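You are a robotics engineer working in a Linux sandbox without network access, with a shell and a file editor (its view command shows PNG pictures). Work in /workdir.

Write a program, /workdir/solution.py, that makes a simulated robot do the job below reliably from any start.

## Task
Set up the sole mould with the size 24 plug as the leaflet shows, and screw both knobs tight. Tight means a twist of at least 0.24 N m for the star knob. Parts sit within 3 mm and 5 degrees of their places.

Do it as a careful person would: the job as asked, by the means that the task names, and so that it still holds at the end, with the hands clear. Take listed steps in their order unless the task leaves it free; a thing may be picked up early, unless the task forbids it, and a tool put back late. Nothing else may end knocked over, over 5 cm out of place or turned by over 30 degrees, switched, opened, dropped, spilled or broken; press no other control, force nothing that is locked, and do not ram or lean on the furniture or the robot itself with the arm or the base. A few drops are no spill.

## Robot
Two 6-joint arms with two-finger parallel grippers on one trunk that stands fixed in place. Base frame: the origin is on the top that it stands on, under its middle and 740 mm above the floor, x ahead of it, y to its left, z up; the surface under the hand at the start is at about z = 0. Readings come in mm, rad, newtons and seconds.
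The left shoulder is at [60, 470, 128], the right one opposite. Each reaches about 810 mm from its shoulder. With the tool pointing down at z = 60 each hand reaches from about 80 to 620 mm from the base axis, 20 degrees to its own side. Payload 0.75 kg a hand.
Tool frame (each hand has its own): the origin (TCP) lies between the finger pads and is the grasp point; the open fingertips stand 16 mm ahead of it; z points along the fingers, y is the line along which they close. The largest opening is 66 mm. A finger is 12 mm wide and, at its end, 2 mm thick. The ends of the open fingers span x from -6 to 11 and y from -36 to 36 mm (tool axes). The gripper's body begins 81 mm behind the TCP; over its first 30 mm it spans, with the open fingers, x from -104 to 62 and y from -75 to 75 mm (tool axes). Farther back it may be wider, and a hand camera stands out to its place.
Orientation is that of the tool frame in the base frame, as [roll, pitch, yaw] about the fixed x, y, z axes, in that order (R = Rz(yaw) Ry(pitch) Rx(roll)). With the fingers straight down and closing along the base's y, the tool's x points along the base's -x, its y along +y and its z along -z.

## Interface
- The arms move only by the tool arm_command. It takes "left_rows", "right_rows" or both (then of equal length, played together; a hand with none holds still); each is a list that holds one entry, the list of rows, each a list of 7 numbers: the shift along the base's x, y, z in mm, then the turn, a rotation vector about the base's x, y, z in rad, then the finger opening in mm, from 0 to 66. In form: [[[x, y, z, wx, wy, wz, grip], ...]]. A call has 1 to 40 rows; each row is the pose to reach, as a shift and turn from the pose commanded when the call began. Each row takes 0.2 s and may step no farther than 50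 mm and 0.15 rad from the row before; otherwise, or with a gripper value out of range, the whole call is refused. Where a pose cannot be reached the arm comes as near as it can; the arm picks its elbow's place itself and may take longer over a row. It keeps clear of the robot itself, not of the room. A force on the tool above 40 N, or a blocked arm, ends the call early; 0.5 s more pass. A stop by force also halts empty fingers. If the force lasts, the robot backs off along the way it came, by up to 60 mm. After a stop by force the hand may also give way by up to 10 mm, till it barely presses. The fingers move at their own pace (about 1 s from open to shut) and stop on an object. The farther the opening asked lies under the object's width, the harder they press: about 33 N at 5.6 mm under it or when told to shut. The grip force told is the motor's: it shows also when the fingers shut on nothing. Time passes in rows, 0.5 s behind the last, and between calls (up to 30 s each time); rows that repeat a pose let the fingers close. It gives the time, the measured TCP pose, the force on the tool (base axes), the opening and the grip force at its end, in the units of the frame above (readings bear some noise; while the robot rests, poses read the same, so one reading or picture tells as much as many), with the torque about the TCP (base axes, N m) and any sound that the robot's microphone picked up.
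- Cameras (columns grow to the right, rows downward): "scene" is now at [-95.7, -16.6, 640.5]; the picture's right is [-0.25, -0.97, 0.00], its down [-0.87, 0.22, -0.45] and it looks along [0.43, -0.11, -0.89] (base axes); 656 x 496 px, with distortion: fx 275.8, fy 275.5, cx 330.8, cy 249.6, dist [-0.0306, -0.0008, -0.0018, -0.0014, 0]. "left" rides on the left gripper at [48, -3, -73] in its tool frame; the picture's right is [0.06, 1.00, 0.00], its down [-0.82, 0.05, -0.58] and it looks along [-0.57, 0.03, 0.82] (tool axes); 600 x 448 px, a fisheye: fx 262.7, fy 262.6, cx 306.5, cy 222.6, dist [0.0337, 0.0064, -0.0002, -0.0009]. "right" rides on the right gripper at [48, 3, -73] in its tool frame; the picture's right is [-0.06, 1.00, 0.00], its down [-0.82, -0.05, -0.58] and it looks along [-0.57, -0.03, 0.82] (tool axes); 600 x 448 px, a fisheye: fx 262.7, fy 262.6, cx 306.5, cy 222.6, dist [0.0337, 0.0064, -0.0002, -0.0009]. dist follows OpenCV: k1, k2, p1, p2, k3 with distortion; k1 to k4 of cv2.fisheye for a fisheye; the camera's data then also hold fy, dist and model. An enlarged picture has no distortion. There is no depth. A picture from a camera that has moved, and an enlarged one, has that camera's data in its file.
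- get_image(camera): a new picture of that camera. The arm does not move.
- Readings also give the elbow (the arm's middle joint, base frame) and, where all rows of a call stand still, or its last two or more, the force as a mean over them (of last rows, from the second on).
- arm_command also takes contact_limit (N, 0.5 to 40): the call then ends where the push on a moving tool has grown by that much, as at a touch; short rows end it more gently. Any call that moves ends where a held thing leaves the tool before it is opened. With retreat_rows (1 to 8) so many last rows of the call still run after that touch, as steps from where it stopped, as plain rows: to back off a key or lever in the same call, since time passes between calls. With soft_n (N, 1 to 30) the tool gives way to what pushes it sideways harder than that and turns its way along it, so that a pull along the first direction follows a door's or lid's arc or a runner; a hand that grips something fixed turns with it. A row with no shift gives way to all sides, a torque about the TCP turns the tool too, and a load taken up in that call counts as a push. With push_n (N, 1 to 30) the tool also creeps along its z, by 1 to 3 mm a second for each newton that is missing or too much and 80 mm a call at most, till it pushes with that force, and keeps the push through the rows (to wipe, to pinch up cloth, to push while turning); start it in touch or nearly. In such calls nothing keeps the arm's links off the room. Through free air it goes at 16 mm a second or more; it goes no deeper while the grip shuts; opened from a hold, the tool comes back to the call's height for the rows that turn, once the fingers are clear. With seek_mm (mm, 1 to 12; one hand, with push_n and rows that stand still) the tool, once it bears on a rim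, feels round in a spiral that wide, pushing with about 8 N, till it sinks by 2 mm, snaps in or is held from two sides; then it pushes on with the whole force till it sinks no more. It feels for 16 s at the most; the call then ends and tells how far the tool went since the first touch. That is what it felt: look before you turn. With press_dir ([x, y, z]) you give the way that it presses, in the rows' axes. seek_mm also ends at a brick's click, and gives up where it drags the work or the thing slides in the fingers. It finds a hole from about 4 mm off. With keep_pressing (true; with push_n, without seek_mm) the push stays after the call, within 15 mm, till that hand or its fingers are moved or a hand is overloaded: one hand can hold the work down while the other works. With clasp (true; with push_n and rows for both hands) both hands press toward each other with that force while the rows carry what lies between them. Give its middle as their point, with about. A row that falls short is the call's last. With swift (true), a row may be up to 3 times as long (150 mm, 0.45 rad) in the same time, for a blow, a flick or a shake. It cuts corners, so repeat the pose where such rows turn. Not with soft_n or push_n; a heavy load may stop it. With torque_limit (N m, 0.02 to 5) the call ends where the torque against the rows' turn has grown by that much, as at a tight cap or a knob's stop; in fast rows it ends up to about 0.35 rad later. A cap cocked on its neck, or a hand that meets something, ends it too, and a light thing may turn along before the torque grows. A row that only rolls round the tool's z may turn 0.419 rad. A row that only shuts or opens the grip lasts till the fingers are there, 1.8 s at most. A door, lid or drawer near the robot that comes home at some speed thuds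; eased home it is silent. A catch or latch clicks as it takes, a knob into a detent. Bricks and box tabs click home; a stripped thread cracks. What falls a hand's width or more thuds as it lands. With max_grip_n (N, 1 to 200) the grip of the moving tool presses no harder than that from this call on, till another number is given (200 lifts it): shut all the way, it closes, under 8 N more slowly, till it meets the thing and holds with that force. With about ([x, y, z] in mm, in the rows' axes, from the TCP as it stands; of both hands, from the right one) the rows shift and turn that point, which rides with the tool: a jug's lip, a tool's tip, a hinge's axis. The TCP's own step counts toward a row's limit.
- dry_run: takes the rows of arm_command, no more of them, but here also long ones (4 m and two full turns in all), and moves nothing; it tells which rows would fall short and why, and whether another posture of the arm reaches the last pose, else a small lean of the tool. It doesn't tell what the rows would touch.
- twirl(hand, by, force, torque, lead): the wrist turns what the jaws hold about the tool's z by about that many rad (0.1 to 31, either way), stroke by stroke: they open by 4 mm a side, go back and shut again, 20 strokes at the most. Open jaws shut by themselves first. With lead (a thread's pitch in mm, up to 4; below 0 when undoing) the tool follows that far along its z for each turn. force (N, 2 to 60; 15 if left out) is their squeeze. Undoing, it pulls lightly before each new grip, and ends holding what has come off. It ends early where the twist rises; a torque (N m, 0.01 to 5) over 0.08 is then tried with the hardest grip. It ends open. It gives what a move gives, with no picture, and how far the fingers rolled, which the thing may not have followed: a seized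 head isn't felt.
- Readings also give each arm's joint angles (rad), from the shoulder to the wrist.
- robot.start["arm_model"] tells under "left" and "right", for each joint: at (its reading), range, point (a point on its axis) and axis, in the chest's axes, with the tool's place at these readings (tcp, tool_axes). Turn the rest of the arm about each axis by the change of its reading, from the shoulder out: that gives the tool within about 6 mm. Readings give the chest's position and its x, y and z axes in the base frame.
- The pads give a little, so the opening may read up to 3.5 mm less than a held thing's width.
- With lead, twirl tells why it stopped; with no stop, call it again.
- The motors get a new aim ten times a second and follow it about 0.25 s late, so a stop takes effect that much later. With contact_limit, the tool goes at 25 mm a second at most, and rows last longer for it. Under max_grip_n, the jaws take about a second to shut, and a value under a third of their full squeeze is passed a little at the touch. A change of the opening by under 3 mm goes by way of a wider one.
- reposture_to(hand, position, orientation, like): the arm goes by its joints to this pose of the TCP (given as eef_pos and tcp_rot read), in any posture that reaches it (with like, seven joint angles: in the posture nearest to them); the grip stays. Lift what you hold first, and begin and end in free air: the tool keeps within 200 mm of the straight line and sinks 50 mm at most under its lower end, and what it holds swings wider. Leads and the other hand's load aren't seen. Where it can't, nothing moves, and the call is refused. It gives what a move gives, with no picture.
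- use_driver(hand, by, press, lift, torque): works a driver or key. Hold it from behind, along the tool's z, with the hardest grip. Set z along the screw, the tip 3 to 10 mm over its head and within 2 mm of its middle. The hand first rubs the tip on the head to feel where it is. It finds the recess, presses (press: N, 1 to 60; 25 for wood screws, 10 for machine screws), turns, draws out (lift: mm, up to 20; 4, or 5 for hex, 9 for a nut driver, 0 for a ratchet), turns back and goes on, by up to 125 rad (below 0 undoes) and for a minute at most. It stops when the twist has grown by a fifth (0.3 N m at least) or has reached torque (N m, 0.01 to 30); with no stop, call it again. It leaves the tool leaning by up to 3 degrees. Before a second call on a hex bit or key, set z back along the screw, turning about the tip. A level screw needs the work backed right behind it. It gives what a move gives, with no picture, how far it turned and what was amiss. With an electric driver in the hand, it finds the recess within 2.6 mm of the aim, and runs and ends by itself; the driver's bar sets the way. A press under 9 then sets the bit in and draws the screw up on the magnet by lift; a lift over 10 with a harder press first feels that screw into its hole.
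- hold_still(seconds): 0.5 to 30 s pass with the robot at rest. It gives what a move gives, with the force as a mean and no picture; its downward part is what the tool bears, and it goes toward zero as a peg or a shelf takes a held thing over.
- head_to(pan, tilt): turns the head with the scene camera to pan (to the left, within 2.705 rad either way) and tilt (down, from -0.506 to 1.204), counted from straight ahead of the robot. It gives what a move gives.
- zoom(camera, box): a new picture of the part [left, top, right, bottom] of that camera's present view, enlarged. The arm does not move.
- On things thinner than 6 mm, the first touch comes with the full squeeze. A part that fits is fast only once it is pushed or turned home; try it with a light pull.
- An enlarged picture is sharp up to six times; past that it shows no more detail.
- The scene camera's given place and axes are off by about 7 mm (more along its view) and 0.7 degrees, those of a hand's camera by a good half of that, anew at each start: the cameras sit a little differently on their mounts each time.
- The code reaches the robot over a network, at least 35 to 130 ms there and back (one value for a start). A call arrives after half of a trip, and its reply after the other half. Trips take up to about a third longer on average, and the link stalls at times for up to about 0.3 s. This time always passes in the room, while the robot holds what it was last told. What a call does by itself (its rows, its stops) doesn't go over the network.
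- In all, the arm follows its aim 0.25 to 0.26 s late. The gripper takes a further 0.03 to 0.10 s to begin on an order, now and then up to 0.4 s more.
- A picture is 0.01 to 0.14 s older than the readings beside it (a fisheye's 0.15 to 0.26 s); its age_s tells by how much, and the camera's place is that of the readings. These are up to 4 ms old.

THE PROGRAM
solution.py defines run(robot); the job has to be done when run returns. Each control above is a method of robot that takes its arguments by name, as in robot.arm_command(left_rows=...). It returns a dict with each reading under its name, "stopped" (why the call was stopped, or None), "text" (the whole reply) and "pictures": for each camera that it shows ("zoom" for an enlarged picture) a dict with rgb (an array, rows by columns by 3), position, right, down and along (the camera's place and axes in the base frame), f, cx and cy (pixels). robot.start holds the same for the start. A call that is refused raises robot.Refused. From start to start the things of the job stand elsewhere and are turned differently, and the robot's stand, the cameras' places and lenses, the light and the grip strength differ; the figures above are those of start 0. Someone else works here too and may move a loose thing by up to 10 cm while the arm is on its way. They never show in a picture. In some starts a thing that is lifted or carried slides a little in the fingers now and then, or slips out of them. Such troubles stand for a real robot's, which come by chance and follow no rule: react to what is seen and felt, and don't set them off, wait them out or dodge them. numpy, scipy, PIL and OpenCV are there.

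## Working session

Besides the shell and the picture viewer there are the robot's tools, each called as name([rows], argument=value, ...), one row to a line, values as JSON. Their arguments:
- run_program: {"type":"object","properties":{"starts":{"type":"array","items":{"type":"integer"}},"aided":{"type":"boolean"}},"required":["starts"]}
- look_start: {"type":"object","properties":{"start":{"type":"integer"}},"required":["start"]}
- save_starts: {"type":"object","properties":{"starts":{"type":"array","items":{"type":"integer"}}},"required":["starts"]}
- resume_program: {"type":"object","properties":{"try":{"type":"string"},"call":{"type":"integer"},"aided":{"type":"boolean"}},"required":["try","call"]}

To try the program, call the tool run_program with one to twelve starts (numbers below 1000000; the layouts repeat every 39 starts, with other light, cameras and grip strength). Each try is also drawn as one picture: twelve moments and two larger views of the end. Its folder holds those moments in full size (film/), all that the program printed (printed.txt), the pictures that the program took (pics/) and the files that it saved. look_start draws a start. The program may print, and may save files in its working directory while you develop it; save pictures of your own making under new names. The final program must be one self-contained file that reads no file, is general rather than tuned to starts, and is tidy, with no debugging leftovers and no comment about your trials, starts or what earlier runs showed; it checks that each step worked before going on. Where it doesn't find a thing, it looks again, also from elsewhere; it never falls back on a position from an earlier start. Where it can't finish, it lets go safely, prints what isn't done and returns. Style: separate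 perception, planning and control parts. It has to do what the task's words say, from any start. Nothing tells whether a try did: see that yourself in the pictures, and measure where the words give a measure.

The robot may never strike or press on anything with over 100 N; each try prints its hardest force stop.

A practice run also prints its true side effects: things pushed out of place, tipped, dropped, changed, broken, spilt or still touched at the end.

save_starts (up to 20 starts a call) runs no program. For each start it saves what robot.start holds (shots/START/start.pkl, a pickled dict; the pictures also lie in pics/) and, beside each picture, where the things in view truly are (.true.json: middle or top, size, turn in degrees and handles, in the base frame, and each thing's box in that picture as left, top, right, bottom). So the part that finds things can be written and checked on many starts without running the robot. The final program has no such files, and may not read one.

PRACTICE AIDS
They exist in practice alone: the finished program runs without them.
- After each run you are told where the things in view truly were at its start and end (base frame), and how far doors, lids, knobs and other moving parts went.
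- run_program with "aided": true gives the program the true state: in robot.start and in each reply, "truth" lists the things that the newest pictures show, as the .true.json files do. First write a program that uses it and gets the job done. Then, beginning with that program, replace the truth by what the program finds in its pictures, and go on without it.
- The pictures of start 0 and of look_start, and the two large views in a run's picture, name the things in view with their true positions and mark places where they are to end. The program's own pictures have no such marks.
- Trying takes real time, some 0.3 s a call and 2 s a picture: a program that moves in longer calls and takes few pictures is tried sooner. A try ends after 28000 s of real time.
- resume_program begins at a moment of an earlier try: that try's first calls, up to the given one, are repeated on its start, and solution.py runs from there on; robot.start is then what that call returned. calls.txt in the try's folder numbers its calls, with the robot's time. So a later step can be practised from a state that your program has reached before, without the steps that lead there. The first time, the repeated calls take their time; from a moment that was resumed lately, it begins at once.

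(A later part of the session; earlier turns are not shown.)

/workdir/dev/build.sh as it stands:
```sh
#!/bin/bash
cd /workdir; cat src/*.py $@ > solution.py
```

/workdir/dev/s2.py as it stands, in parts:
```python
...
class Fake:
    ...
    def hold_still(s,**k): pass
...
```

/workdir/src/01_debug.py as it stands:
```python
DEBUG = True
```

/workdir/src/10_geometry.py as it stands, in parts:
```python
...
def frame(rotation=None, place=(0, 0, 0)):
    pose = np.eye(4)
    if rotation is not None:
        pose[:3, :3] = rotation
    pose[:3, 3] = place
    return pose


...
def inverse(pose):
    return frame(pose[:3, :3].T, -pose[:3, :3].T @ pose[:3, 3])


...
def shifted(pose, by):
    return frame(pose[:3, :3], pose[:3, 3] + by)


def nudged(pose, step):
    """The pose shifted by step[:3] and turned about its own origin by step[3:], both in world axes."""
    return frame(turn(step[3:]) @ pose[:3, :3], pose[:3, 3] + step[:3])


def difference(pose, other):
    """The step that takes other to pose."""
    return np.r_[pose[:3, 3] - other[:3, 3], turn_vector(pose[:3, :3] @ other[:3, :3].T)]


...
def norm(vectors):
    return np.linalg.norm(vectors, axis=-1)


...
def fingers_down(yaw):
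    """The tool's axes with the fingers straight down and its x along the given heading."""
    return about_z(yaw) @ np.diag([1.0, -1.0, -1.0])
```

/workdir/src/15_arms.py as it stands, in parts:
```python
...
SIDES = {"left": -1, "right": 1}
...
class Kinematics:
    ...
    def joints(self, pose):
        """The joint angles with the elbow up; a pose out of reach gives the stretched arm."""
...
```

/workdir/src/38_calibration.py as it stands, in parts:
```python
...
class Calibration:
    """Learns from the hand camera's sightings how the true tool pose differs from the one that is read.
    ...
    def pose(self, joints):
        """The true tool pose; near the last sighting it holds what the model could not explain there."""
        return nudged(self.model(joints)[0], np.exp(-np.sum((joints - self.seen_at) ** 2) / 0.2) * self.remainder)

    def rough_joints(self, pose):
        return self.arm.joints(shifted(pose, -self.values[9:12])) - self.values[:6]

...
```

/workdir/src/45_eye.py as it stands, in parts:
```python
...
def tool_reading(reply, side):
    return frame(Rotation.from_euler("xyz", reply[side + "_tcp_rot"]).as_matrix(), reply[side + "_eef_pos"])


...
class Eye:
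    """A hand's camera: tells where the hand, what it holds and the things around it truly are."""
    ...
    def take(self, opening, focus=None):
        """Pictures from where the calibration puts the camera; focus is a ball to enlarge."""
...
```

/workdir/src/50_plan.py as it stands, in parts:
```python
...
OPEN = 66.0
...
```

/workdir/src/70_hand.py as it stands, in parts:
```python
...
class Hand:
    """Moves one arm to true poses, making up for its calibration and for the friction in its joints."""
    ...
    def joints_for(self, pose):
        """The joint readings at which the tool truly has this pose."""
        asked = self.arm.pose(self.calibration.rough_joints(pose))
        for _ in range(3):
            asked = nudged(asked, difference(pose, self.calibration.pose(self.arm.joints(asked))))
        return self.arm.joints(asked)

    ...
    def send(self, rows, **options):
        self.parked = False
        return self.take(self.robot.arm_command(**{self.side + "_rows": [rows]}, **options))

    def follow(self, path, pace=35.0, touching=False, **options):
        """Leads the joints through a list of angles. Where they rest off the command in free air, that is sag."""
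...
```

```bash
cd /workdir; cat > dev/t5.py <<'E'
import pickle
def run(robot):
    np.set_printoptions(precision=1,suppress=True,linewidth=200)
    h=Hand(robot,'right');o=Hand(robot,'left');o.follow([o.joints_for(frame(fingers_down(np.pi),[290,500,300]))]);out=[]
    for P in ([315,10,130],[315,-110,130]):
        B=frame(fingers_down(np.pi),P)
        h.follow([h.joints_for(shifted(B,[0,0,30]))]);h.follow([h.joints_for(B)])
        def log(tag,r):
            out.append((P,tag,tool_reading(r,'right'),np.delete(r['right_joint angles'],2),r['right_force']))
        for k in range(12): log('zero',h.send([[0,0,0,0,0,0,66.]]))
        for k in range(8): log('hold',robot.hold_still(seconds=3.))
        for k in range(12): log('tiny',h.send([[0,0,-.02,0,0,0,66.]]))
        for k in range(20): log('down1',h.send([[0,0,-1,0,0,0,66.]]))
        for k in range(10): log('down1x3',h.send([[0,0,-1,0,0,0,66.]]*3))
        for k in range(10): log('down2cl',h.send([[0,0,-2,0,0,0,66.]],contact_limit=20))
    pickle.dump(out,open('o.pkl','wb'))
    for P,tag,T,q,F in out: print(tag,difference(T,frame(fingers_down(np.pi),P))*[1,1,1,1000,1000,1000],q*1000,F)
E
dev/build.sh dev/t5.py
```

```text
(no output)
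```

run_program(starts=[11], aided=true)

```text
start 11: the program ran to its end; ended at 184 s after 149 calls; force stops 0; side effects: none; picture: runs/017_start11/film.png
truly, at the start (base frame, mm): heel insert middle [402.0, 225.0, 8.0], turned 45.0 degrees; waist insert middle [171.0, 2.0, 8.0], turned -136.0 degrees; toe insert middle [213.0, 229.0, 8.0], turned -121.0 degrees; size plug middle [99.0, 28.0, 8.0], turned -67.0 degrees; ring plate middle [356.0, 448.0, 7.0], turned -29.0 degrees; top plate middle [403.0, -266.0, 22.0], turned -1.0 degrees; star knob middle [115.0, -196.0, 14.0], turned -35.0 degrees; star knob middle [279.0, -148.0, 14.0], turned -96.0 degrees; sealed wax tin middle [595.0, -370.0, 30.0], turned -78.0 degrees; size plug middle [260.0, -310.0, 8.0], turned -90.0 degrees; size plug middle [205.0, -280.0, 8.0], turned -90.0 degrees
truly, at the end (base frame, mm): heel insert middle [402.0, 225.0, 8.0], turned 45.0 degrees; waist insert middle [171.0, 2.0, 8.0], turned -136.0 degrees; toe insert middle [213.0, 229.0, 8.0], turned -121.0 degrees; size plug middle [99.0, 28.0, 8.0], turned -67.0 degrees; ring plate middle [356.0, 448.0, 7.0], turned -29.0 degrees; top plate middle [403.0, -266.0, 22.0], turned -1.0 degrees; star knob middle [115.0, -196.0, 14.0], turned -35.0 degrees; star knob middle [279.0, -148.0, 14.0], turned -96.0 degrees; size plug middle [205.0, -280.0, 8.0], turned -90.0 degrees; size plug middle [260.0, -310.0, 8.0], turned -90.0 degrees; mould leaflet middle [584.0, 30.0, 133.0], turned -90.0 degrees; sealed wax tin middle [595.0, -370.0, 30.0], turned -78.0 degrees
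1.3  -1.9  -7.7  11.6 -12.    3.7] [ 955.  298. 1525.   -2. 1300.  951.] [0.0, -0.3, 0.9]
down1 [ -1.2  -1.8  -8.2  11.6 -12.    3.7] [ 955.  298. 1527.   -2. 1299.  951.] [-0.1, 0.4, 1.7]
down1 [ -1.1  -1.8  -8.7  11.6 -12.    3.7] [ 955.  300. 1527.   -2. 1299.  951.] [0.5, -0.4, 1.6]
down1 [ -1.3  -2.2 -10.8  11.6 -11.    3.7] [ 955.  300. 1532.   -2. 1293.  951.] [0.0, -0.4, 1.3]
down1 [ -1.5  -2.3 -11.3  11.6 -11.    3.7] [ 955.  302. 1534.   -2. 1290.  951.] [0.1, 1.0, 1.1]
down1x3 [ -1.5  -2.2 -12.   11.6 -11.    3.7] [ 955.  302. 1536.   -2. 1288.  951.] [-0.3, 0.6, 1.6]
down1x3 [ -1.7  -2.6 -13.8  11.6 -11.    3.7] [ 955.  302. 1541.   -2. 1283.  951.] [0.2, 0.4, 1.6]
down1x3 [ -1.8  -2.7 -14.1   9.6 -11.    3.6] [ 955.  302. 1541.   -2. 1283.  951.] [-0.5, 0.6, 1.2]
down1x3 [ -1.6  -2.5 -15.3  11.6 -12.    3.7] [ 955.  304. 1545.   -2. 1278.  951.] [-0.1, 0.6, 1.2]
down1x3 [ -1.3  -2.2 -16.8  11.6 -12.    3.7] [ 955.  305. 1546.   -2. 1274.  951.] [-0.5, 0.0, 1.9]
down1x3 [ -1.3  -2.1 -17.3  11.6 -12.    3.7] [ 955.  305. 1548.   -2. 1272.  951.] [1.3, 0.3, 1.5]
down1x3 [ -1.1  -2.1 -18.1  11.6 -12.    3.7] [ 955.  307. 1548.   -2. 1269.  951.] [-0.3, 0.5, 1.0]
down1x3 [ -1.1  -2.  -18.6  11.6 -12.    3.7] [ 955.  309. 1548.   -2. 1269.  951.] [0.0, 0.3, 1.1]
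down1x3 [ -1.1  -2.  -19.9  11.6 -12.    3.7] [ 955.  311. 1552.   -2. 1264.  951.] [0.6, 0.5, 1.5]
down1x3 [ -1.   -1.9 -21.2  11.6 -12.    3.7] [ 955.  311. 1553.   -2. 1260.  951.] [0.5, 0.3, 0.8]
down2cl [ -1.1  -1.7 -22.4  11.6 -12.    3.7] [ 955.  312. 1557.   -2. 1257.  951.] [0.1, 0.3, 2.6]
down2cl [ -1.1  -2.  -25.1  11.6 -12.    3.7] [ 955.  314. 1562.   -2. 1250.  951.] [-0.4, -0.4, 1.6]
down2cl [ -1.3  -2.2 -27.   11.6 -12.    3.7] [ 955.  316. 1567.   -2. 1243.  951.] [-0.3, 0.9, 1.8]
down2cl [ -1.   -2.3 -29.3  11.6 -12.    3.7] [ 955.  318. 1571.   -2. 1236.  951.] [0.1, 0.0, 1.7]
down2cl [ -1.2  -2.4 -30.8  11.6 -12.    3.7] [ 955.  319. 1574.   -2. 1232.  951.] [-0.3, -0.4, 1.4]
down2cl [ -1.3  -2.3 -33.2  11.6 -12.    3.7] [ 955.  323. 1580.   -2. 1225.  951.] [0.1, -0.3, 1.5]
down2cl [ -1.3  -2.3 -34.4  11.6 -12.    3.7] [ 955.  323. 1581.   -2. 1220.  951.] [-0.5, 0.4, 2.0]
down2cl [ -1.3  -2.3 -36.9  11.6 -12.    3.7] [ 955.  326. 1587.   -2. 1213.  951.] [0.8, -0.5, 1.4]
down2cl [ -0.7  -1.9 -39.5  11.6 -12.    3.7] [ 955.  330. 1588.   -2. 1206.  951.] [-0.3, -0.2, 1.5]
down2cl [ -1.2  -1.8 -41.1  11.6 -12.    3.7] [ 955.  332. 1592.   -2. 1203.  951.] [0.7, 0.1, 2.4]
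```

```bash
cd /workdir; cat runs/017_start11/printed.txt
```

```text
zero [  0.5  -1.3 -11.2 -22.6   7.   -3.5] [1082.  747.  787.   -3. 1632. 1084.] [4.5, 8.0, 1.5]
zero [  0.5  -1.4 -11.1 -22.6   7.   -3.5] [1082.  747.  787.   -3. 1632. 1084.] [5.2, 8.2, 0.9]
zero [  0.5  -1.4 -10.9 -22.6   7.   -3.5] [1082.  747.  787.   -3. 1630. 1084.] [4.4, 7.8, 1.8]
zero [  0.5  -1.4 -10.7 -22.6   7.   -3.5] [1082.  747.  787.   -3. 1632. 1084.] [1.7, 4.6, 0.0]
zero [  0.5  -1.4 -10.4 -20.6   7.   -3.5] [1082.  745.  787.   -3. 1632. 1084.] [1.8, 4.6, -0.3]
zero [  0.6  -1.4 -10.2 -20.6   7.   -3.5] [1080.  745.  787.   -3. 1632. 1084.] [3.0, 4.8, -0.6]
zero [  0.9  -1.4 -10.  -20.6   7.   -3.5] [1080.  745.  787.   -3. 1632. 1084.] [2.7, 5.0, 0.4]
zero [  0.9  -1.4  -9.8 -20.6   7.   -3.5] [1080.  745.  787.   -3. 1632. 1084.] [2.2, 3.7, 0.1]
zero [  0.9  -1.5 -10.  -18.6   7.   -3.5] [1080.  744.  789.   -3. 1630. 1084.] [4.7, 8.6, 1.8]
zero [  0.9  -1.6  -9.9 -18.6   7.   -3.5] [1080.  744.  789.   -3. 1630. 1084.] [4.3, 7.9, 1.1]
zero [  0.8  -1.6  -9.7 -18.6   7.   -3.5] [1080.  744.  791.   -3. 1630. 1084.] [4.1, 7.3, 0.9]
zero [  0.8  -1.6  -9.6 -18.6   7.   -3.5] [1080.  742.  791.   -3. 1628. 1084.] [3.6, 8.5, 1.1]
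hold [  0.6  -1.8  -8.7 -18.6   5.   -3.5] [1080.  740.  792.   -3. 1628. 1084.] [2.2, 6.3, 0.2]
hold [  0.7  -1.8  -8.1 -17.6   5.   -3.5] [1080.  738.  792.   -3. 1628. 1084.] [3.5, 5.8, -0.2]
hold [  0.7  -1.9  -7.5 -15.6   5.   -3.6] [1080.  737.  794.   -3. 1628. 1084.] [2.2, 5.0, 0.1]
hold [  0.7  -1.9  -7.1 -15.6   4.   -3.6] [1080.  737.  794.   -3. 1627. 1084.] [2.9, 3.8, -0.1]
hold [  0.7  -1.9  -6.4 -13.6   4.   -3.6] [1080.  735.  794.   -3. 1627. 1084.] [1.8, 3.5, -0.6]
hold [  0.7  -1.9  -5.9 -13.6   4.   -3.6] [1080.  733.  794.   -3. 1627. 1084.] [0.9, 2.5, -0.3]
hold [  0.7  -1.9  -5.3 -12.6   1.   -3.6] [1080.  733.  794.   -3. 1627. 1084.] [2.4, 2.9, -0.6]
hold [  0.7  -1.9  -4.9 -12.6   1.   -3.6] [1080.  731.  794.   -3. 1627. 1084.] [1.3, 1.9, 0.4]
tiny [  0.7  -1.9  -4.8 -12.6   1.   -3.6] [1080.  731.  794.   -3. 1627. 1084.] [2.1, 2.8, -1.1]
tiny [  0.5  -2.   -4.8 -10.6   1.   -3.6] [1080.  731.  794.   -3. 1627. 1084.] [1.4, 2.6, -0.9]
tiny [  0.5  -2.   -4.7 -10.6   1.   -3.6] [1080.  731.  794.   -3. 1627. 1084.] [1.6, 1.8, 0.7]
tiny [  0.5  -2.   -4.6 -10.6   1.   -3.6] [1080.  731.  794.   -3. 1627. 1084.] [0.0, 2.1, 0.4]
tiny [  0.5  -2.   -4.6 -10.6   1.   -3.6] [1080.  731.  794.   -3. 1627. 1084.] [2.4, 1.3, -0.3]
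tiny [  0.5  -2.   -4.5 -10.6   1.   -3.6] [1080.  731.  794.   -3. 1627. 1084.] [1.2, 2.8, 0.4]
tiny [  0.5  -2.   -4.4 -10.6   1.   -3.6] [1080.  731.  794.   -3. 1627. 1084.] [1.0, 2.0, -0.2]
tiny [  0.5  -2.   -4.3 -10.6   1.   -3.6] [1080.  730.  796.   -3. 1627. 1084.] [0.5, 2.1, -0.5]
tiny [  0.7  -1.8  -4.2 -10.6   1.   -3.6] [1080.  730.  796.   -3. 1627. 1084.] [1.6, 1.8, -0.6]
tiny [  0.7  -1.8  -4.1 -10.6   1.   -3.6] [1080.  730.  796.   -3. 1627. 1084.] [0.9, 1.3, -0.1]
tiny [  0.7  -1.8  -4.1 -10.6   1.   -3.6] [1080.  730.  796.   -3. 1627. 1084.] [1.0, 2.2, 0.6]
tiny [  0.7  -1.8  -4.  -10.6   1.   -3.6] [1080.  730.  796.   -3. 1627. 1084.] [0.9, 0.8, -0.2]
down1 [  0.7  -1.8  -3.9 -10.6   1.   -3.6] [1080.  730.  796.   -3. 1627. 1084.] [1.0, 2.2, -0.1]
down1 [ 0.8 -1.8 -4.5 -8.6  2.  -3.6] [1080.  730.  798.   -3. 1623. 1084.] [1.2, 2.7, 1.3]
down1 [ 1.  -1.4 -4.5 -6.6  0.  -3.6] [1080.  730.  798.   -3. 1621. 1084.] [2.4, 3.2, 1.5]
down1 [ 1.1 -1.6 -4.9 -6.6  0.  -3.6] [1080.  730.  799.   -3. 1620. 1084.] [2.9, 4.8, 1.5]
down1 [ 0.9 -1.4 -6.2 -6.6  0.  -3.6] [1080.  728.  805.   -3. 1614. 1084.] [2.3, 4.5, 1.4]
down1 [ 1.  -1.6 -7.9 -6.6  0.  -3.6] [1080.  728.  812.   -3. 1609. 1084.] [1.4, 5.1, 1.6]
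down1 [ 1.  -1.6 -8.  -6.6  0.  -3.6] [1080.  728.  812.   -3. 1609. 1084.] [0.9, 1.9, -0.3]
down1 [ 1.3 -1.1 -8.  -4.6 -2.  -3.6] [1080.  728.  812.   -3. 1606. 1084.] [1.9, 3.8, 1.2]
down1 [ 1.3 -1.4 -8.8 -4.6 -2.  -3.6] [1080.  728.  815.   -3. 1604. 1084.] [2.4, 4.5, 1.3]
down1 [ 1.2 -1.1 -9.9 -4.6 -2.  -3.6] [1080.  728.  819.   -3. 1599. 1084.] [2.4, 3.7, 1.7]
down1 [  1.2  -1.2 -11.3  -4.6  -2.   -3.6] [1080.  728.  824.   -3. 1595. 1084.] [2.4, 3.7, 1.6]
down1 [  1.2  -1.3 -12.7  -4.6   0.   -3.6] [1080.  728.  829.   -3. 1590. 1084.] [1.9, 4.1, 1.5]
down1 [  1.2  -1.7 -13.5  -7.6   0.   -3.6] [1080.  726.  833.   -3. 1588. 1084.] [2.0, 3.3, 0.9]
down1 [  1.1  -1.8 -15.   -7.6   0.   -3.6] [1080.  726.  838.   -3. 1585. 1084.] [2.3, 5.0, 1.1]
down1 [  1.3  -1.5 -15.5  -5.6   0.   -3.6] [1080.  726.  840.   -3. 1581. 1084.] [2.6, 4.2, 1.8]
down1 [  1.2  -1.7 -16.5  -7.6   0.   -3.6] [1080.  726.  843.   -3. 1578. 1084.] [0.8, 2.4, 1.0]
down1 [  1.4  -1.5 -16.6  -5.6  -2.   -3.6] [1080.  726.  843.   -3. 1576. 1084.] [1.3, 3.6, 0.5]
down1 [  1.4  -1.8 -18.8  -7.6   0.   -3.6] [1080.  726.  852.   -3. 1571. 1084.] [2.1, 4.1, 2.0]
down1 [  1.3  -1.6 -19.4  -4.6  -2.   -3.6] [1080.  726.  853.   -3. 1566. 1084.] [2.3, 3.7, 0.5]
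down1 [  1.1  -1.6 -21.2  -4.6   0.   -3.6] [1080.  726.  860.   -3. 1562. 1084.] [2.2, 3.6, 1.0]
down1x3 [  1.1  -1.7 -21.4  -4.6   0.   -3.6] [1080.  726.  860.   -3. 1560. 1084.] [1.7, 4.4, 0.8]
down1x3 [  0.9  -2.2 -23.6  -6.6   0.   -3.6] [1080.  726.  869.   -3. 1555. 1084.] [-1.5, -0.8, 0.2]
down1x3 [  0.9  -2.1 -23.6  -6.6   0.   -3.6] [1080.  724.  869.   -3. 1555. 1084.] [0.5, 0.8, 0.2]
down1x3 [  1.3  -1.7 -23.9  -4.6  -2.   -3.6] [1080.  724.  869.   -3. 1552. 1084.] [-0.1, 2.4, 1.3]
down1x3 [  1.1  -2.1 -25.4  -6.6   0.   -3.6] [1080.  724.  874.   -3. 1548. 1084.] [1.9, 3.8, 1.7]
down1x3 [  1.   -2.1 -26.8  -4.6   0.   -3.6] [1080.  724.  881.   -3. 1541. 1084.] [2.2, 3.4, 1.1]
down1x3 [  1.   -2.1 -26.9  -6.6   0.   -3.6] [1080.  724.  881.   -3. 1541. 1084.] [-0.1, 0.2, 0.5]
down1x3 [  1.2  -1.9 -27.   -5.6  -2.   -3.6] [1080.  724.  881.   -3. 1539. 1084.] [0.3, 1.4, -0.1]
down1x3 [  1.2  -2.2 -29.9  -5.6   0.   -3.6] [1080.  724.  892.   -3. 1531. 1084.] [2.6, 4.1, 1.3]
down1x3 [  1.2  -2.2 -29.9  -5.6   0.   -3.6] [1080.  724.  892.   -3. 1531. 1084.] [0.0, -0.2, 0.6]
down2cl [  1.3  -1.6 -29.9  -1.6  -3.   -3.6] [1080.  724.  892.   -3. 1527. 1084.] [1.6, 2.8, 1.5]
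down2cl [  1.1  -2.2 -33.8  -4.6  -2.   -3.6] [1080.  724.  906.   -3. 1517. 1084.] [0.9, 3.2, 0.4]
down2cl [  1.4  -1.9 -34.   -3.6  -2.   -3.6] [1080.  724.  908.   -3. 1513. 1084.] [1.4, 1.0, 0.0]
down2cl [  1.2  -2.3 -37.5  -3.6  -2.   -3.6] [1080.  724.  918.   -3. 1503. 1084.] [1.1, 3.6, 0.3]
down2cl [  1.3  -2.3 -37.7  -3.6  -2.   -3.6] [1080.  724.  918.   -3. 1501. 1084.] [0.0, 1.0, 0.3]
down2cl [  1.3  -1.9 -38.9   0.4  -3.   -3.6] [1080.  724.  923.   -3. 1494. 1084.] [1.7, 2.2, 0.7]
down2cl [  1.1  -2.4 -42.   -1.6  -3.   -3.6] [1080.  723.  934.   -3. 1485. 1084.] [1.2, 2.9, 1.4]
down2cl [  1.4  -1.9 -42.1   0.4  -3.   -3.6] [1080.  723.  934.   -3. 1482. 1084.] [0.8, 1.1, 0.8]
down2cl [  1.8  -1.5 -43.2   3.6  -5.   -3.6] [1080.  723.  937.   -3. 1475. 1084.] [0.6, 1.4, 1.1]
down2cl [  1.5  -2.  -45.6   1.6  -5.   -3.6] [1080.  723.  946.   -3. 1468. 1084.] [0.7, 1.3, 1.8]
zero [-2.  -1.7 -2.1 -6.6  4.   3.6] [ 956.  309. 1491.   -2. 1351.  953.] [3.7, 5.0, -0.7]
zero [-2.  -1.8 -2.  -6.6  4.   3.6] [ 956.  309. 1491.   -2. 1351.  953.] [3.1, 4.6, 0.2]
zero [-2.  -1.8 -1.9 -6.6  4.   3.6] [ 956.  309. 1491.   -2. 1351.  953.] [2.6, 3.7, -0.1]
zero [-2.  -1.9 -1.9 -6.6  4.   3.6] [ 956.  309. 1491.   -2. 1349.  953.] [2.5, 4.3, 0.7]
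zero [-2.  -2.  -1.8 -6.6  2.   3.6] [ 956.  309. 1491.   -2. 1349.  953.] [3.1, 3.6, 0.5]
zero [-2.1 -2.  -1.7 -6.6  2.   3.6] [ 956.  307. 1492.   -2. 1349.  953.] [3.7, 3.6, -0.4]
zero [-2.1 -2.  -1.7 -6.6  2.   3.6] [ 956.  307. 1492.   -2. 1349.  953.] [1.2, 3.5, -0.2]
zero [-2.1 -2.1 -1.6 -6.6  2.   3.6] [ 956.  307. 1492.   -2. 1349.  953.] [2.7, 2.6, 0.6]
zero [-2.2 -1.9 -1.4 -6.6  2.   3.6] [ 956.  307. 1492.   -2. 1349.  953.] [2.4, 3.1, -0.4]
zero [-2.2 -2.  -1.3 -5.6  2.   3.6] [ 956.  307. 1492.   -2. 1349.  953.] [2.3, 3.4, 0.1]
zero [-2.2 -2.  -1.2 -5.6  2.   3.6] [ 956.  305. 1492.   -2. 1349.  953.] [2.3, 2.6, -0.1]
zero [-2.2 -2.  -1.2 -5.6  2.   3.6] [ 956.  305. 1492.   -2. 1349.  953.] [1.9, 2.6, -0.7]
hold [-2.3 -2.1 -0.9 -5.6  2.   3.6] [ 956.  304. 1494.   -2. 1349.  953.] [1.6, 2.2, 0.1]
hold [-2.3 -2.2 -0.6 -3.6 -0.   3.6] [ 956.  304. 1494.   -2. 1349.  953.] [1.9, 1.3, 0.9]
hold [-2.1 -2.5 -0.2 -3.6 -0.   3.6] [ 956.  302. 1494.   -2. 1347.  953.] [0.6, 1.3, 0.2]
hold [-2.1 -2.5  0.1 -3.6 -0.   3.6] [ 956.  302. 1494.   -2. 1347.  953.] [1.5, 1.0, 0.4]
hold [-1.7 -2.4  0.3 -1.6 -2.   3.6] [ 956.  300. 1494.   -2. 1347.  953.] [1.5, 1.6, -0.2]
hold [-1.6 -2.4  0.6 -1.6 -2.   3.6] [ 956.  300. 1494.   -2. 1347.  953.] [1.1, 0.5, -0.6]
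hold [-1.6 -2.4  0.8 -1.6 -2.   3.6] [ 956.  300. 1496.   -2. 1347.  953.] [0.1, 1.5, 0.3]
hold [-1.9 -2.3  1.2 -0.6 -2.   3.6] [ 956.  298. 1496.   -2. 1347.  953.] [0.6, 0.9, -0.3]
tiny [-1.9 -2.3  1.3 -0.6 -2.   3.6] [ 956.  298. 1496.   -2. 1347.  953.] [0.6, 0.6, -0.7]
tiny [-1.9 -2.3  1.3 -0.6 -2.   3.6] [ 956.  298. 1496.   -2. 1347.  953.] [0.4, 0.9, -0.9]
tiny [-1.9 -2.4  1.4 -0.6 -2.   3.6] [ 956.  298. 1496.   -2. 1347.  953.] [0.6, 1.2, -0.1]
tiny [-1.9 -2.4  1.4 -0.6 -2.   3.6] [ 956.  298. 1496.   -2. 1347.  953.] [0.1, 0.5, 0.7]
tiny [-1.9 -2.4  1.5 -0.6 -2.   3.6] [ 956.  298. 1496.   -2. 1347.  953.] [0.0, 0.9, -0.6]
tiny [-1.9 -2.4  1.5 -0.6 -2.   3.6] [ 956.  298. 1496.   -2. 1347.  953.] [-0.3, 1.5, -1.0]
tiny [-1.9 -2.4  1.6 -0.6 -3.   3.6] [ 956.  298. 1496.   -2. 1347.  953.] [0.2, 1.2, 1.0]
tiny [-1.9 -2.4  1.6 -0.6 -3.   3.6] [ 956.  298. 1496.   -2. 1347.  953.] [0.4, 0.9, -0.4]
tiny [-1.9 -2.4  1.6 -0.6 -3.   3.6] [ 956.  298. 1496.   -2. 1347.  953.] [0.5, 0.2, -0.1]
tiny [-1.9 -2.4  1.7 -0.6 -3.   3.6] [ 956.  298. 1496.   -2. 1347.  953.] [0.8, 0.9, -0.7]
tiny [-1.9 -2.4  1.7 -0.6 -3.   3.6] [ 956.  298. 1496.   -2. 1347.  953.] [0.7, 0.8, 0.3]
tiny [-2.  -2.7  1.7 -0.6 -3.   3.6] [ 956.  298. 1496.   -2. 1347.  953.] [0.4, 0.8, -0.2]
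down1 [-2.  -2.7  1.7 -0.6 -3.   3.6] [ 956.  298. 1496.   -2. 1347.  951.] [-0.2, 0.9, 1.0]
down1 [-1.9 -2.6  1.7  1.6 -4.   3.6] [ 955.  297. 1496.   -2. 1346.  951.] [0.6, 2.0, 1.4]
down1 [-1.4 -2.1  1.5  3.6 -5.   3.6] [ 955.  297. 1496.   -2. 1344.  951.] [1.0, 2.0, 0.9]
down1 [-1.4 -1.7  1.   5.6 -7.   3.6] [ 955.  297. 1497.   -2. 1339.  951.] [1.2, 1.5, 1.1]
down1 [-1.2 -1.8  0.1  6.6 -7.   3.6] [ 955.  297. 1499.   -2. 1335.  951.] [1.5, 0.8, 1.1]
down1 [-1.1 -1.7 -0.2  6.6 -9.   3.6] [ 955.  297. 1501.   -2. 1333.  951.] [0.8, 1.4, 1.3]
down1 [-1.6 -2.3 -1.7  6.6 -7.   3.6] [ 955.  297. 1506.   -2. 1328.  951.] [1.1, 2.8, 1.8]
down1 [-1.5 -2.2 -2.3  6.6 -7.   3.6] [ 955.  297. 1508.   -2. 1326.  951.] [0.7, 2.0, 1.8]
down1 [-1.6 -2.  -3.3  6.6 -7.   3.6] [ 955.  297. 1513.   -2. 1321.  951.] [0.5, 1.6, 1.8]
down1 [-1.6 -2.1 -3.5  6.6 -7.   3.6] [ 955.  297. 1513.   -2. 1321.  951.] [0.5, 1.4, 0.5]
down1 [-1.4 -1.8 -3.6  8.6 -9.   3.6] [ 955.  298. 1513.   -2. 1319.  951.] [0.9, -0.4, 1.4]
down1 [-1.4 -2.  -4.7  8.6 -9.   3.6] [ 955.  298. 1517.   -2. 1314.  951.] [0.0, 0.8, 1.6]
down1 [ -1.4  -2.   -5.3   9.6 -11.    3.6] [ 955.  298. 1518.   -2. 1312.  951.] [0.0, 1.7, 2.0]
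down1 [ -1.3  -1.8  -5.5   9.6 -11.    3.6] [ 955.  298. 1518.   -2. 1311.  951.] [0.4, 0.4, 2.1]
down1 [ -1.1  -1.6  -6.   11.6 -12.    3.7] [ 955.  298. 1520.   -2. 1307.  951.] [0.6, -1.3, 2.2]
down1 [ -1.3  -1.9  -7.7  11.6 -12.    3.7] [ 955.  298. 1525.   -2. 1300.  951.] [0.0, -0.3, 0.9]
down1 [ -1.2  -1.8  -8.2  11.6 -12.    3.7] [ 955.  298. 1527.   -2. 1299.  951.] [-0.1, 0.4, 1.7]
down1 [ -1.1  -1.8  -8.7  11.6 -12.    3.7] [ 955.  300. 1527.   -2. 1299.  951.] [0.5, -0.4, 1.6]
down1 [ -1.3  -2.2 -10.8  11.6 -11.    3.7] [ 955.  300. 1532.   -2. 1293.  951.] [0.0, -0.4, 1.3]
down1 [ -1.5  -2.3 -11.3  11.6 -11.    3.7] [ 955.  302. 1534.   -2. 1290.  951.] [0.1, 1.0, 1.1]
down1x3 [ -1.5  -2.2 -12.   11.6 -11.    3.7] [ 955.  302. 1536.   -2. 1288.  951.] [-0.3, 0.6, 1.6]
down1x3 [ -1.7  -2.6 -13.8  11.6 -11.    3.7] [ 955.  302. 1541.   -2. 1283.  951.] [0.2, 0.4, 1.6]
down1x3 [ -1.8  -2.7 -14.1   9.6 -11.    3.6] [ 955.  302. 1541.   -2. 1283.  951.] [-0.5, 0.6, 1.2]
down1x3 [ -1.6  -2.5 -15.3  11.6 -12.    3.7] [ 955.  304. 1545.   -2. 1278.  951.] [-0.1, 0.6, 1.2]
down1x3 [ -1.3  -2.2 -16.8  11.6 -12.    3.7] [ 955.  305. 1546.   -2. 1274.  951.] [-0.5, 0.0, 1.9]
down1x3 [ -1.3  -2.1 -17.3  11.6 -12.    3.7] [ 955.  305. 1548.   -2. 1272.  951.] [1.3, 0.3, 1.5]
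down1x3 [ -1.1  -2.1 -18.1  11.6 -12.    3.7] [ 955.  307. 1548.   -2. 1269.  951.] [-0.3, 0.5, 1.0]
down1x3 [ -1.1  -2.  -18.6  11.6 -12.    3.7] [ 955.  309. 1548.   -2. 1269.  951.] [0.0, 0.3, 1.1]
down1x3 [ -1.1  -2.  -19.9  11.6 -12.    3.7] [ 955.  311. 1552.   -2. 1264.  951.] [0.6, 0.5, 1.5]
down1x3 [ -1.   -1.9 -21.2  11.6 -12.    3.7] [ 955.  311. 1553.   -2. 1260.  951.] [0.5, 0.3, 0.8]
down2cl [ -1.1  -1.7 -22.4  11.6 -12.    3.7] [ 955.  312. 1557.   -2. 1257.  951.] [0.1, 0.3, 2.6]
down2cl [ -1.1  -2.  -25.1  11.6 -12.    3.7] [ 955.  314. 1562.   -2. 1250.  951.] [-0.4, -0.4, 1.6]
down2cl [ -1.3  -2.2 -27.   11.6 -12.    3.7] [ 955.  316. 1567.   -2. 1243.  951.] [-0.3, 0.9, 1.8]
down2cl [ -1.   -2.3 -29.3  11.6 -12.    3.7] [ 955.  318. 1571.   -2. 1236.  951.] [0.1, 0.0, 1.7]
down2cl [ -1.2  -2.4 -30.8  11.6 -12.    3.7] [ 955.  319. 1574.   -2. 1232.  951.] [-0.3, -0.4, 1.4]
down2cl [ -1.3  -2.3 -33.2  11.6 -12.    3.7] [ 955.  323. 1580.   -2. 1225.  951.] [0.1, -0.3, 1.5]
down2cl [ -1.3  -2.3 -34.4  11.6 -12.    3.7] [ 955.  323. 1581.   -2. 1220.  951.] [-0.5, 0.4, 2.0]
down2cl [ -1.3  -2.3 -36.9  11.6 -12.    3.7] [ 955.  326. 1587.   -2. 1213.  951.] [0.8, -0.5, 1.4]
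down2cl [ -0.7  -1.9 -39.5  11.6 -12.    3.7] [ 955.  330. 1588.   -2. 1206.  951.] [-0.3, -0.2, 1.5]
down2cl [ -1.2  -1.8 -41.1  11.6 -12.    3.7] [ 955.  332. 1592.   -2. 1203.  951.] [0.7, 0.1, 2.4]
```

```bash
cd /workdir; cat > dev/t6.py <<'E'
def run(robot):
    np.set_printoptions(precision=1,suppress=True,linewidth=200)
    hs=[Hand(robot,s) for s in SIDES]
    for h in hs: h.follow([h.joints_for(frame(fingers_down(np.pi),[290,-500*SIDES[h.side],300]))])
    for h in hs:
        sg=SIDES[h.side]
        for r,z in ((500,170),(300,170)):
            P=h.arm.shoulder*[1,1,0]+[r*np.cos(1.1*sg if r>400 else .5*sg),r*np.sin(1.1*sg if r>400 else .5*sg),z];B=frame(fingers_down(np.pi),P)
            h.follow([h.joints_for(B)])
            h.take(robot.reposture_to(hand=h.side,position=list(map(float,P)),orientation=list(map(float,Rotation.from_matrix(B[:3,:3]).as_euler('xyz')))))
            C=B;q0=h.arm.joints(B);A=np.array([.02,.04,.03,.02,.02,.02]);prev=q0;E=[]
            for k in range(8):
                q=q0+A*(-1)**k*(1+.02*k);rows=[[*map(float,difference(h.arm.pose(prev+(q-prev)*min(1,(i+1)/4)),C)),66.] for i in range(6)]
                r_=h.send(rows);C=h.arm.pose(q);prev=q;E.append((np.delete(r_[h.side+'_joint angles'],2)-q)*1000)
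            E=np.array(E);print(h.side[0],r,'sag',E.mean(0),'f',(E[1::2].mean(0)-E[::2].mean(0))/2)
        h.follow([h.joints_for(frame(fingers_down(np.pi),[290,-500*sg,300]))])
E
dev/build.sh dev/t6.py
```

```text
(no output)
```

run_program(starts=[1,2,3,4], aided=true)

```text
start 1: the program ran to its end; ended at 87 s after 44 calls; force stops 0; side effects: none; picture: runs/018_start1/film.png
truly, at the start (base frame, mm): heel insert middle [265.0, -113.0, 8.0], turned 106.0 degrees; waist insert middle [169.0, -33.0, 8.0], turned 169.0 degrees; toe insert middle [320.0, 354.0, 8.0], turned -79.0 degrees; size plug middle [187.0, -180.0, 8.0], turned -91.0 degrees; ring plate middle [311.0, 166.0, 7.0], turned -8.0 degrees; top plate middle [444.0, -366.0, 22.0], turned -102.0 degrees; star knob middle [487.0, -82.0, 14.0], turned 133.0 degrees; star knob middle [239.0, -258.0, 14.0], turned 121.0 degrees; mould leaflet middle [634.0, -70.0, 133.0], turned -90.0 degrees; size plug middle [255.0, -380.0, 8.0], turned -90.0 degrees; size plug middle [310.0, -410.0, 8.0], turned -90.0 degrees
truly, at the end (base frame, mm): heel insert middle [265.0, -113.0, 8.0], turned 106.0 degrees; waist insert middle [169.0, -33.0, 8.0], turned 169.0 degrees; toe insert middle [320.0, 354.0, 8.0], turned -79.0 degrees; size plug middle [187.0, -180.0, 8.0], turned -91.0 degrees; ring plate middle [311.0, 166.0, 7.0], turned -8.0 degrees; top plate middle [444.0, -366.0, 22.0], turned -102.0 degrees; star knob middle [487.0, -82.0, 14.0], turned 133.0 degrees; star knob middle [239.0, -258.0, 14.0], turned 121.0 degrees; size plug middle [310.0, -410.0, 8.0], turned -90.0 degrees; size plug middle [255.0, -380.0, 8.0], turned -90.0 degrees; sealed wax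 tin middle [645.0, -470.0, 30.0], turned -78.0 degrees
l 500 sag [ 1.1 20.6  8.8 -0.9  2.2  1.8] f [ 2.8 14.6  6.2  2.   3.8  3. ]
l 300 sag [ 0.1 10.6  6.1  0.3  3.4 -1.2] f [3.3 7.9 8.  2.  3.7 3. ]
r 500 sag [ 1.3 21.2  5.4 -0.8  2.4  0.1] f [ 2.8 14.4  4.4  1.4  4.8  2.3]
r 300 sag [ 2.8 12.   7.1 -1.3  1.4  3.3] f [3.  9.3 7.2 0.9 4.9 2.5]

start 2: the program ran to its end; ended at 86 s after 44 calls; force stops 0; side effects: none; picture: runs/018_start2/film.png
truly, at the start (base frame, mm): heel insert middle [168.0, 269.0, 8.0], turned 59.0 degrees; waist insert middle [74.0, 322.0, 8.0], turned -78.0 degrees; toe insert middle [206.0, 134.0, 8.0], turned -176.0 degrees; size plug middle [207.0, -328.0, 8.0], turned 72.0 degrees; ring plate middle [429.0, 199.0, 7.0], turned 67.0 degrees; top plate middle [448.0, -440.0, 22.0], turned 180.0 degrees; star knob middle [316.0, -252.0, 14.0], turned 174.0 degrees; star knob middle [483.0, -237.0, 14.0], turned 114.0 degrees; mould leaflet middle [634.0, -70.0, 133.0], turned -90.0 degrees; size plug middle [255.0, -380.0, 8.0], turned -90.0 degrees; size plug middle [310.0, -410.0, 8.0], turned -90.0 degrees
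truly, at the end (base frame, mm): heel insert middle [168.0, 269.0, 8.0], turned 59.0 degrees; waist insert middle [74.0, 322.0, 8.0], turned -78.0 degrees; toe insert middle [206.0, 134.0, 8.0], turned -176.0 degrees; size plug middle [207.0, -328.0, 8.0], turned 72.0 degrees; ring plate middle [429.0, 199.0, 7.0], turned 67.0 degrees; top plate middle [448.0, -440.0, 22.0], turned 180.0 degrees; star knob middle [316.0, -252.0, 14.0], turned 174.0 degrees; star knob middle [483.0, -237.0, 14.0], turned 114.0 degrees; size plug middle [310.0, -410.0, 8.0], turned -90.0 degrees; size plug middle [255.0, -380.0, 8.0], turned -90.0 degrees; sealed wax tin middle [645.0, -470.0, 30.0], turned -78.0 degrees
l 500 sag [-1.7 16.4 11.9  1.1 -1.2 -1.4] f [ 2.8 11.9  7.2  2.8  4.3  4.3]
l 300 sag [ 2.7 10.5  6.  -1.9  2.9  1.1] f [0.9 8.6 7.6 3.  2.8 1.8]
r 500 sag [-1.2 18.9  8.7 -0.1  0.7 -1.6] f [ 2.3 15.4  4.7  3.2  4.2  3.9]
r 300 sag [ 0.1  8.9 10.3 -0.7  1.3 -0.7] f [1.8 8.4 6.2 1.8 4.6 1.5]

start 3: the program ran to its end; ended at 88 s after 44 calls; force stops 0; side effects: none; picture: runs/018_start3/film.png
truly, at the start (base frame, mm): heel insert middle [137.0, -94.0, 8.0], turned 144.0 degrees; waist insert middle [215.0, -42.0, 8.0], turned 172.0 degrees; toe insert middle [267.0, 187.0, 8.0], turned 67.0 degrees; size plug middle [91.0, -347.0, 8.0], turned 2.0 degrees; ring plate middle [291.0, 376.0, 7.0], turned -25.0 degrees; top plate middle [406.0, -382.0, 22.0], turned -143.0 degrees; star knob middle [371.0, -219.0, 14.0], turned -77.0 degrees; star knob middle [97.0, -218.0, 14.0], turned -69.0 degrees; mould leaflet middle [525.0, 38.0, 133.0], turned -90.0 degrees; size plug middle [205.0, -330.0, 8.0], turned -90.0 degrees; size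 plug middle [260.0, -360.0, 8.0], turned -90.0 degrees
truly, at the end (base frame, mm): heel insert middle [137.0, -94.0, 8.0], turned 144.0 degrees; waist insert middle [215.0, -42.0, 8.0], turned 172.0 degrees; toe insert middle [267.0, 187.0, 8.0], turned 67.0 degrees; size plug middle [91.0, -347.0, 8.0], turned 2.0 degrees; ring plate middle [291.0, 376.0, 7.0], turned -25.0 degrees; top plate middle [406.0, -382.0, 22.0], turned -143.0 degrees; star knob middle [371.0, -219.0, 14.0], turned -77.0 degrees; star knob middle [97.0, -218.0, 14.0], turned -69.0 degrees; size plug middle [260.0, -360.0, 8.0], turned -90.0 degrees; size plug middle [205.0, -330.0, 8.0], turned -90.0 degrees; sealed wax tin middle [595.0, -420.0, 30.0], turned -78.0 degrees
l 500 sag [-0.6 19.  11.4  0.3 -0.4 -1.2] f [ 2.7 12.3  4.8  2.3  2.4  1.5]
l 300 sag [ 2.2 11.   6.2 -0.2  2.2  1.2] f [2.4 8.7 5.8 1.5 4.7 1.9]
r 500 sag [-0.4 19.3  9.4  1.6 -1.1 -0.7] f [ 1.8 14.1  4.6  3.3  3.9  3.5]
r 300 sag [-0.2 11.4  8.2 -0.   0.2  0.8] f [3.5 8.1 7.6 2.7 3.4 4. ]

start 4: the program ran to its end; ended at 88 s after 44 calls; force stops 0; side effects: none; picture: runs/018_start4/film.png
truly, at the start (base frame, mm): heel insert middle [139.0, -34.0, 8.0], turned -64.0 degrees; waist insert middle [57.0, 192.0, 8.0], turned -83.0 degrees; toe insert middle [337.0, 419.0, 8.0], turned -22.0 degrees; size plug middle [90.0, -116.0, 8.0], turned -161.0 degrees; ring plate middle [317.0, 222.0, 7.0], turned -176.0 degrees; top plate middle [409.0, -305.0, 22.0], turned 94.0 degrees; star knob middle [238.0, -189.0, 14.0], turned 170.0 degrees; star knob middle [89.0, -310.0, 14.0], turned 162.0 degrees; mould leaflet middle [552.0, 100.0, 133.0], turned -86.0 degrees; size plug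 middle [205.0, -330.0, 8.0], turned -90.0 degrees; size plug middle [260.0, -360.0, 8.0], turned -90.0 degrees
truly, at the end (base frame, mm): heel insert middle [139.0, -34.0, 8.0], turned -64.0 degrees; waist insert middle [57.0, 192.0, 8.0], turned -83.0 degrees; toe insert middle [337.0, 419.0, 8.0], turned -22.0 degrees; size plug middle [90.0, -116.0, 8.0], turned -161.0 degrees; ring plate middle [317.0, 222.0, 7.0], turned -176.0 degrees; top plate middle [409.0, -305.0, 22.0], turned 94.0 degrees; star knob middle [238.0, -189.0, 14.0], turned 170.0 degrees; star knob middle [89.0, -310.0, 14.0], turned 162.0 degrees; size plug middle [260.0, -360.0, 8.0], turned -90.0 degrees; size plug middle [205.0, -330.0, 8.0], turned -90.0 degrees; sealed wax tin middle [595.0, -420.0, 30.0], turned -78.0 degrees
l 500 sag [ 0.2 19.2  8.8  1.2  0.9 -0.5] f [ 0.9 14.2  6.   2.4  3.9  1.1]
l 300 sag [-0.1 11.9  6.6 -0.2  1.6 -2.1] f [1.4 9.6 7.5 3.  4.3 2.1]
r 500 sag [-1.3 18.5  8.5  2.5 -0.  -1.7] f [ 0.9 12.8  5.7  2.4  3.  -1.5]
r 300 sag [ 1.7 10.7  7.6  0.1  2.2  0.1] f [2.1 8.7 5.7 2.5 4.7 1.5]
```

```bash
cd /workdir; cat > src/70_hand.py <<'E'
# ======================================================================================================
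# Control
# ======================================================================================================

class Setback(Exception):
    """A step did not work; it may work after a new look at the table."""


class Hand:
    """Moves one arm to true poses, making up for its calibration and for the give in its joints.

    A joint rests below its command by its sag and trails it by its friction. So each move leads the
    command by the friction, and at its end takes that lead back, which keeps the joint from creeping on.
    """

    def __init__(self, robot, side):
        self.robot, self.side = robot, side
        self.arm = Kinematics(robot.start, side)
        self.calibration = Calibration(self.arm)
        self.eye = Eye(robot, side, self.calibration)
        self.grip = OPEN
        self.held = None
        self.parked = False
        self.strain = np.zeros(6)
        self.take(robot.start)

    def take(self, reply):
        self.reply = reply
        self.joints = self.arm.joints(tool_reading(reply, self.side))
        self.opening = reply[self.side + "_gripper_width"]
        self.push = reply[self.side + "_force"][2]
        return reply

    @property
    def pose(self):
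        return self.calibration.pose(self.joints)

    def give(self, joints):
        """The sag and the friction of each joint; the shoulder's grow with the reach."""
        reach = norm((self.arm.pose(joints)[:3, 3] - self.arm.shoulder)[:2]) / 1000
        return (np.array([0, 0.038 * reach, 0.008, 0, 0, 0]),
                np.array([0.0018, 0.025 * reach, 0.004, 0.0018, 0.003, 0.002]))

    def command_for(self, joints):
        return joints - self.give(joints)[0]

    def joints_for(self, pose):
        """The joint readings at which the tool truly has this pose."""
        asked = self.arm.pose(self.calibration.rough_joints(pose))
        for _ in range(3):
            asked = nudged(asked, difference(pose, self.calibration.pose(self.arm.joints(asked))))
        return self.arm.joints(asked)

    def dry_run(self, path):
        """What the robot says about a way through a list of joint angles, and how many rows that took."""
        poses, before = [], self.joints
        for joints in path:
            count = int(np.clip(abs(joints - before).max() / 0.3, 1, 36 // len(path)))
            poses += [self.arm.pose(self.command_for(before + (joints - before) * (k + 1) / count))
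                      for k in range(count)]
            before = joints
        origin = self.arm.pose(self.command_for(self.joints) + self.strain)
        rows = [[*map(float, difference(pose, origin)), float(self.grip)] for pose in poses]
        try:
            return self.robot.dry_run(**{self.side + "_rows": [rows]})["text"], len(rows)
        except self.robot.Refused as why:
            DEBUG and print("  dry refused", why)
            return "", len(rows)

    def can_follow(self, path):
        text = self.dry_run(path)[0]
        DEBUG and "fall short" in text and print("  dry:", text[:300])
        return "fall short" not in text

    def can_reach(self, poses):
        text, count = self.dry_run([self.joints_for(pose) for pose in poses])
        return str(count) not in re.findall(r"\d+", text.split("(")[0])

    def rows(self, commands, pace):
        """Batches of rows that lead the command from the first of a list of joint angles through the others."""
        poses = [self.arm.pose(commands[0])]
        for before, joints in zip(commands, commands[1:]):
            probes = [self.arm.pose(before + (joints - before) * k / 8) for k in range(9)]
            steps = np.array([difference(b, a) for a, b in zip(probes, probes[1:])])
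            count = int(np.ceil(8 * max(norm(steps[:, :3]).max() / pace, norm(steps[:, 3:]).max() / 0.14, 0.1)))
            poses += [self.arm.pose(before + (joints - before) * (k + 1) / count) for k in range(count)]
        origin, batches = poses[0], [[]]
        for previous, pose in zip(poses, poses[1:] + poses[-1:] * 2):
            if len(batches[-1]) == 40 or norm(difference(pose, origin)[3:]) > 2.8:
                origin = previous
                batches.append([])
            batches[-1].append([*map(float, difference(pose, origin)), float(self.grip)])
        return batches

    def send(self, rows, **options):
        self.parked = False
        stopped = self.take(self.robot.arm_command(**{self.side + "_rows": [rows]}, **options))["stopped"]
        if stopped:
            self.strain = self.give(self.joints)[0]
            raise Setback(f"the {self.side} arm was stopped: {stopped}")

    def follow(self, path, pace=35.0):
        """Leads the joints through a list of angles."""
        commands, before = [self.command_for(self.joints) + self.strain], self.joints
        for joints in path:
            lead = self.give(joints)[1] * np.clip((joints - before) / 0.001, -1, 1)
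            commands.append(self.command_for(joints) + lead)
            before = joints
        for rows in self.rows(commands + [commands[-1]] * 2 + [self.command_for(before)], pace):
            self.send(rows)
        self.strain = before - self.joints if self.push > TOUCH else np.zeros(6)

    def go(self, *poses, pace=15.0):
        """Moves along straight lines."""
        path, before = [], self.pose
        for pose in poses:
            step = difference(pose, before)
            count = 1 + int(norm(step[:3]) / 15)
            path += [self.joints_for(nudged(before, step * (k + 1) / count)) for k in range(count)]
            before = pose
        self.follow(path, pace)

    def home_in(self, pose, across, along, tries=5, about=np.eye(4)):
        """Moves till the frame about, which rides on the tool, is near enough to pose: sideways and in height."""
        for attempt in range(tries + 1):
            miss = difference(pose, self.pose @ about)
            DEBUG and attempt and print("    home_in", attempt, (miss * [1, 1, 1, 57, 57, 57]).round(1), self.push)
            if attempt == tries or (norm(miss[:2]) + 25 * norm(miss[3:]) < across and abs(miss[2]) < along):
                return miss
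            self.go(pose @ inverse(about))

    def set_grip(self, opening):
        self.grip = opening
        self.send([[0.0] * 6 + [float(opening)]] * 2)


TOUCH = 4.0
E
cat > dev/t7.py <<'E'
def run(robot):
    np.set_printoptions(precision=1,suppress=True,linewidth=200)
    global DEBUG;DEBUG=False
    rng=np.random.default_rng(0)
    h=Hand(robot,'right');o=Hand(robot,'left');o.follow([o.joints_for(frame(fingers_down(np.pi),[290,500,300]))])
    for P in ([315,10,150],[315,-110,150],[200,-300,150]):
        B=frame(fingers_down(np.pi),P);E={}
        for k in range(6):
            h.follow([h.joints_for(shifted(B,[-60,-80,50]))]);h.follow([h.joints_for(B)]);T=B
            def step(tag,T):
                h.go(T);E.setdefault(tag,[]).append(np.r_[difference(h.pose,T)*[1,1,1,1000,1000,1000],h.push])
            E.setdefault('route',[]).append(np.r_[difference(h.pose,T)*[1,1,1,1000,1000,1000],h.push])
            T=shifted(B,[*rng.normal(0,2,2),-35]);step('down35',T);step('fix1',T);step('fix2',T);step('fix3',T)
            T=shifted(T,[*rng.normal(0,1,2),0]);step('side',T);step('fix4',T)
            for i in range(3): T=shifted(T,[0,0,-3]);step('down3',T)
            T=shifted(T,[0,0,5]);step('up5',T)
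        for k,v in E.items(): print(P,k,'mean',np.mean(v,0),'sd',np.std(v,0))
E
dev/build.sh dev/t7.py
```

```text
(no output)
```

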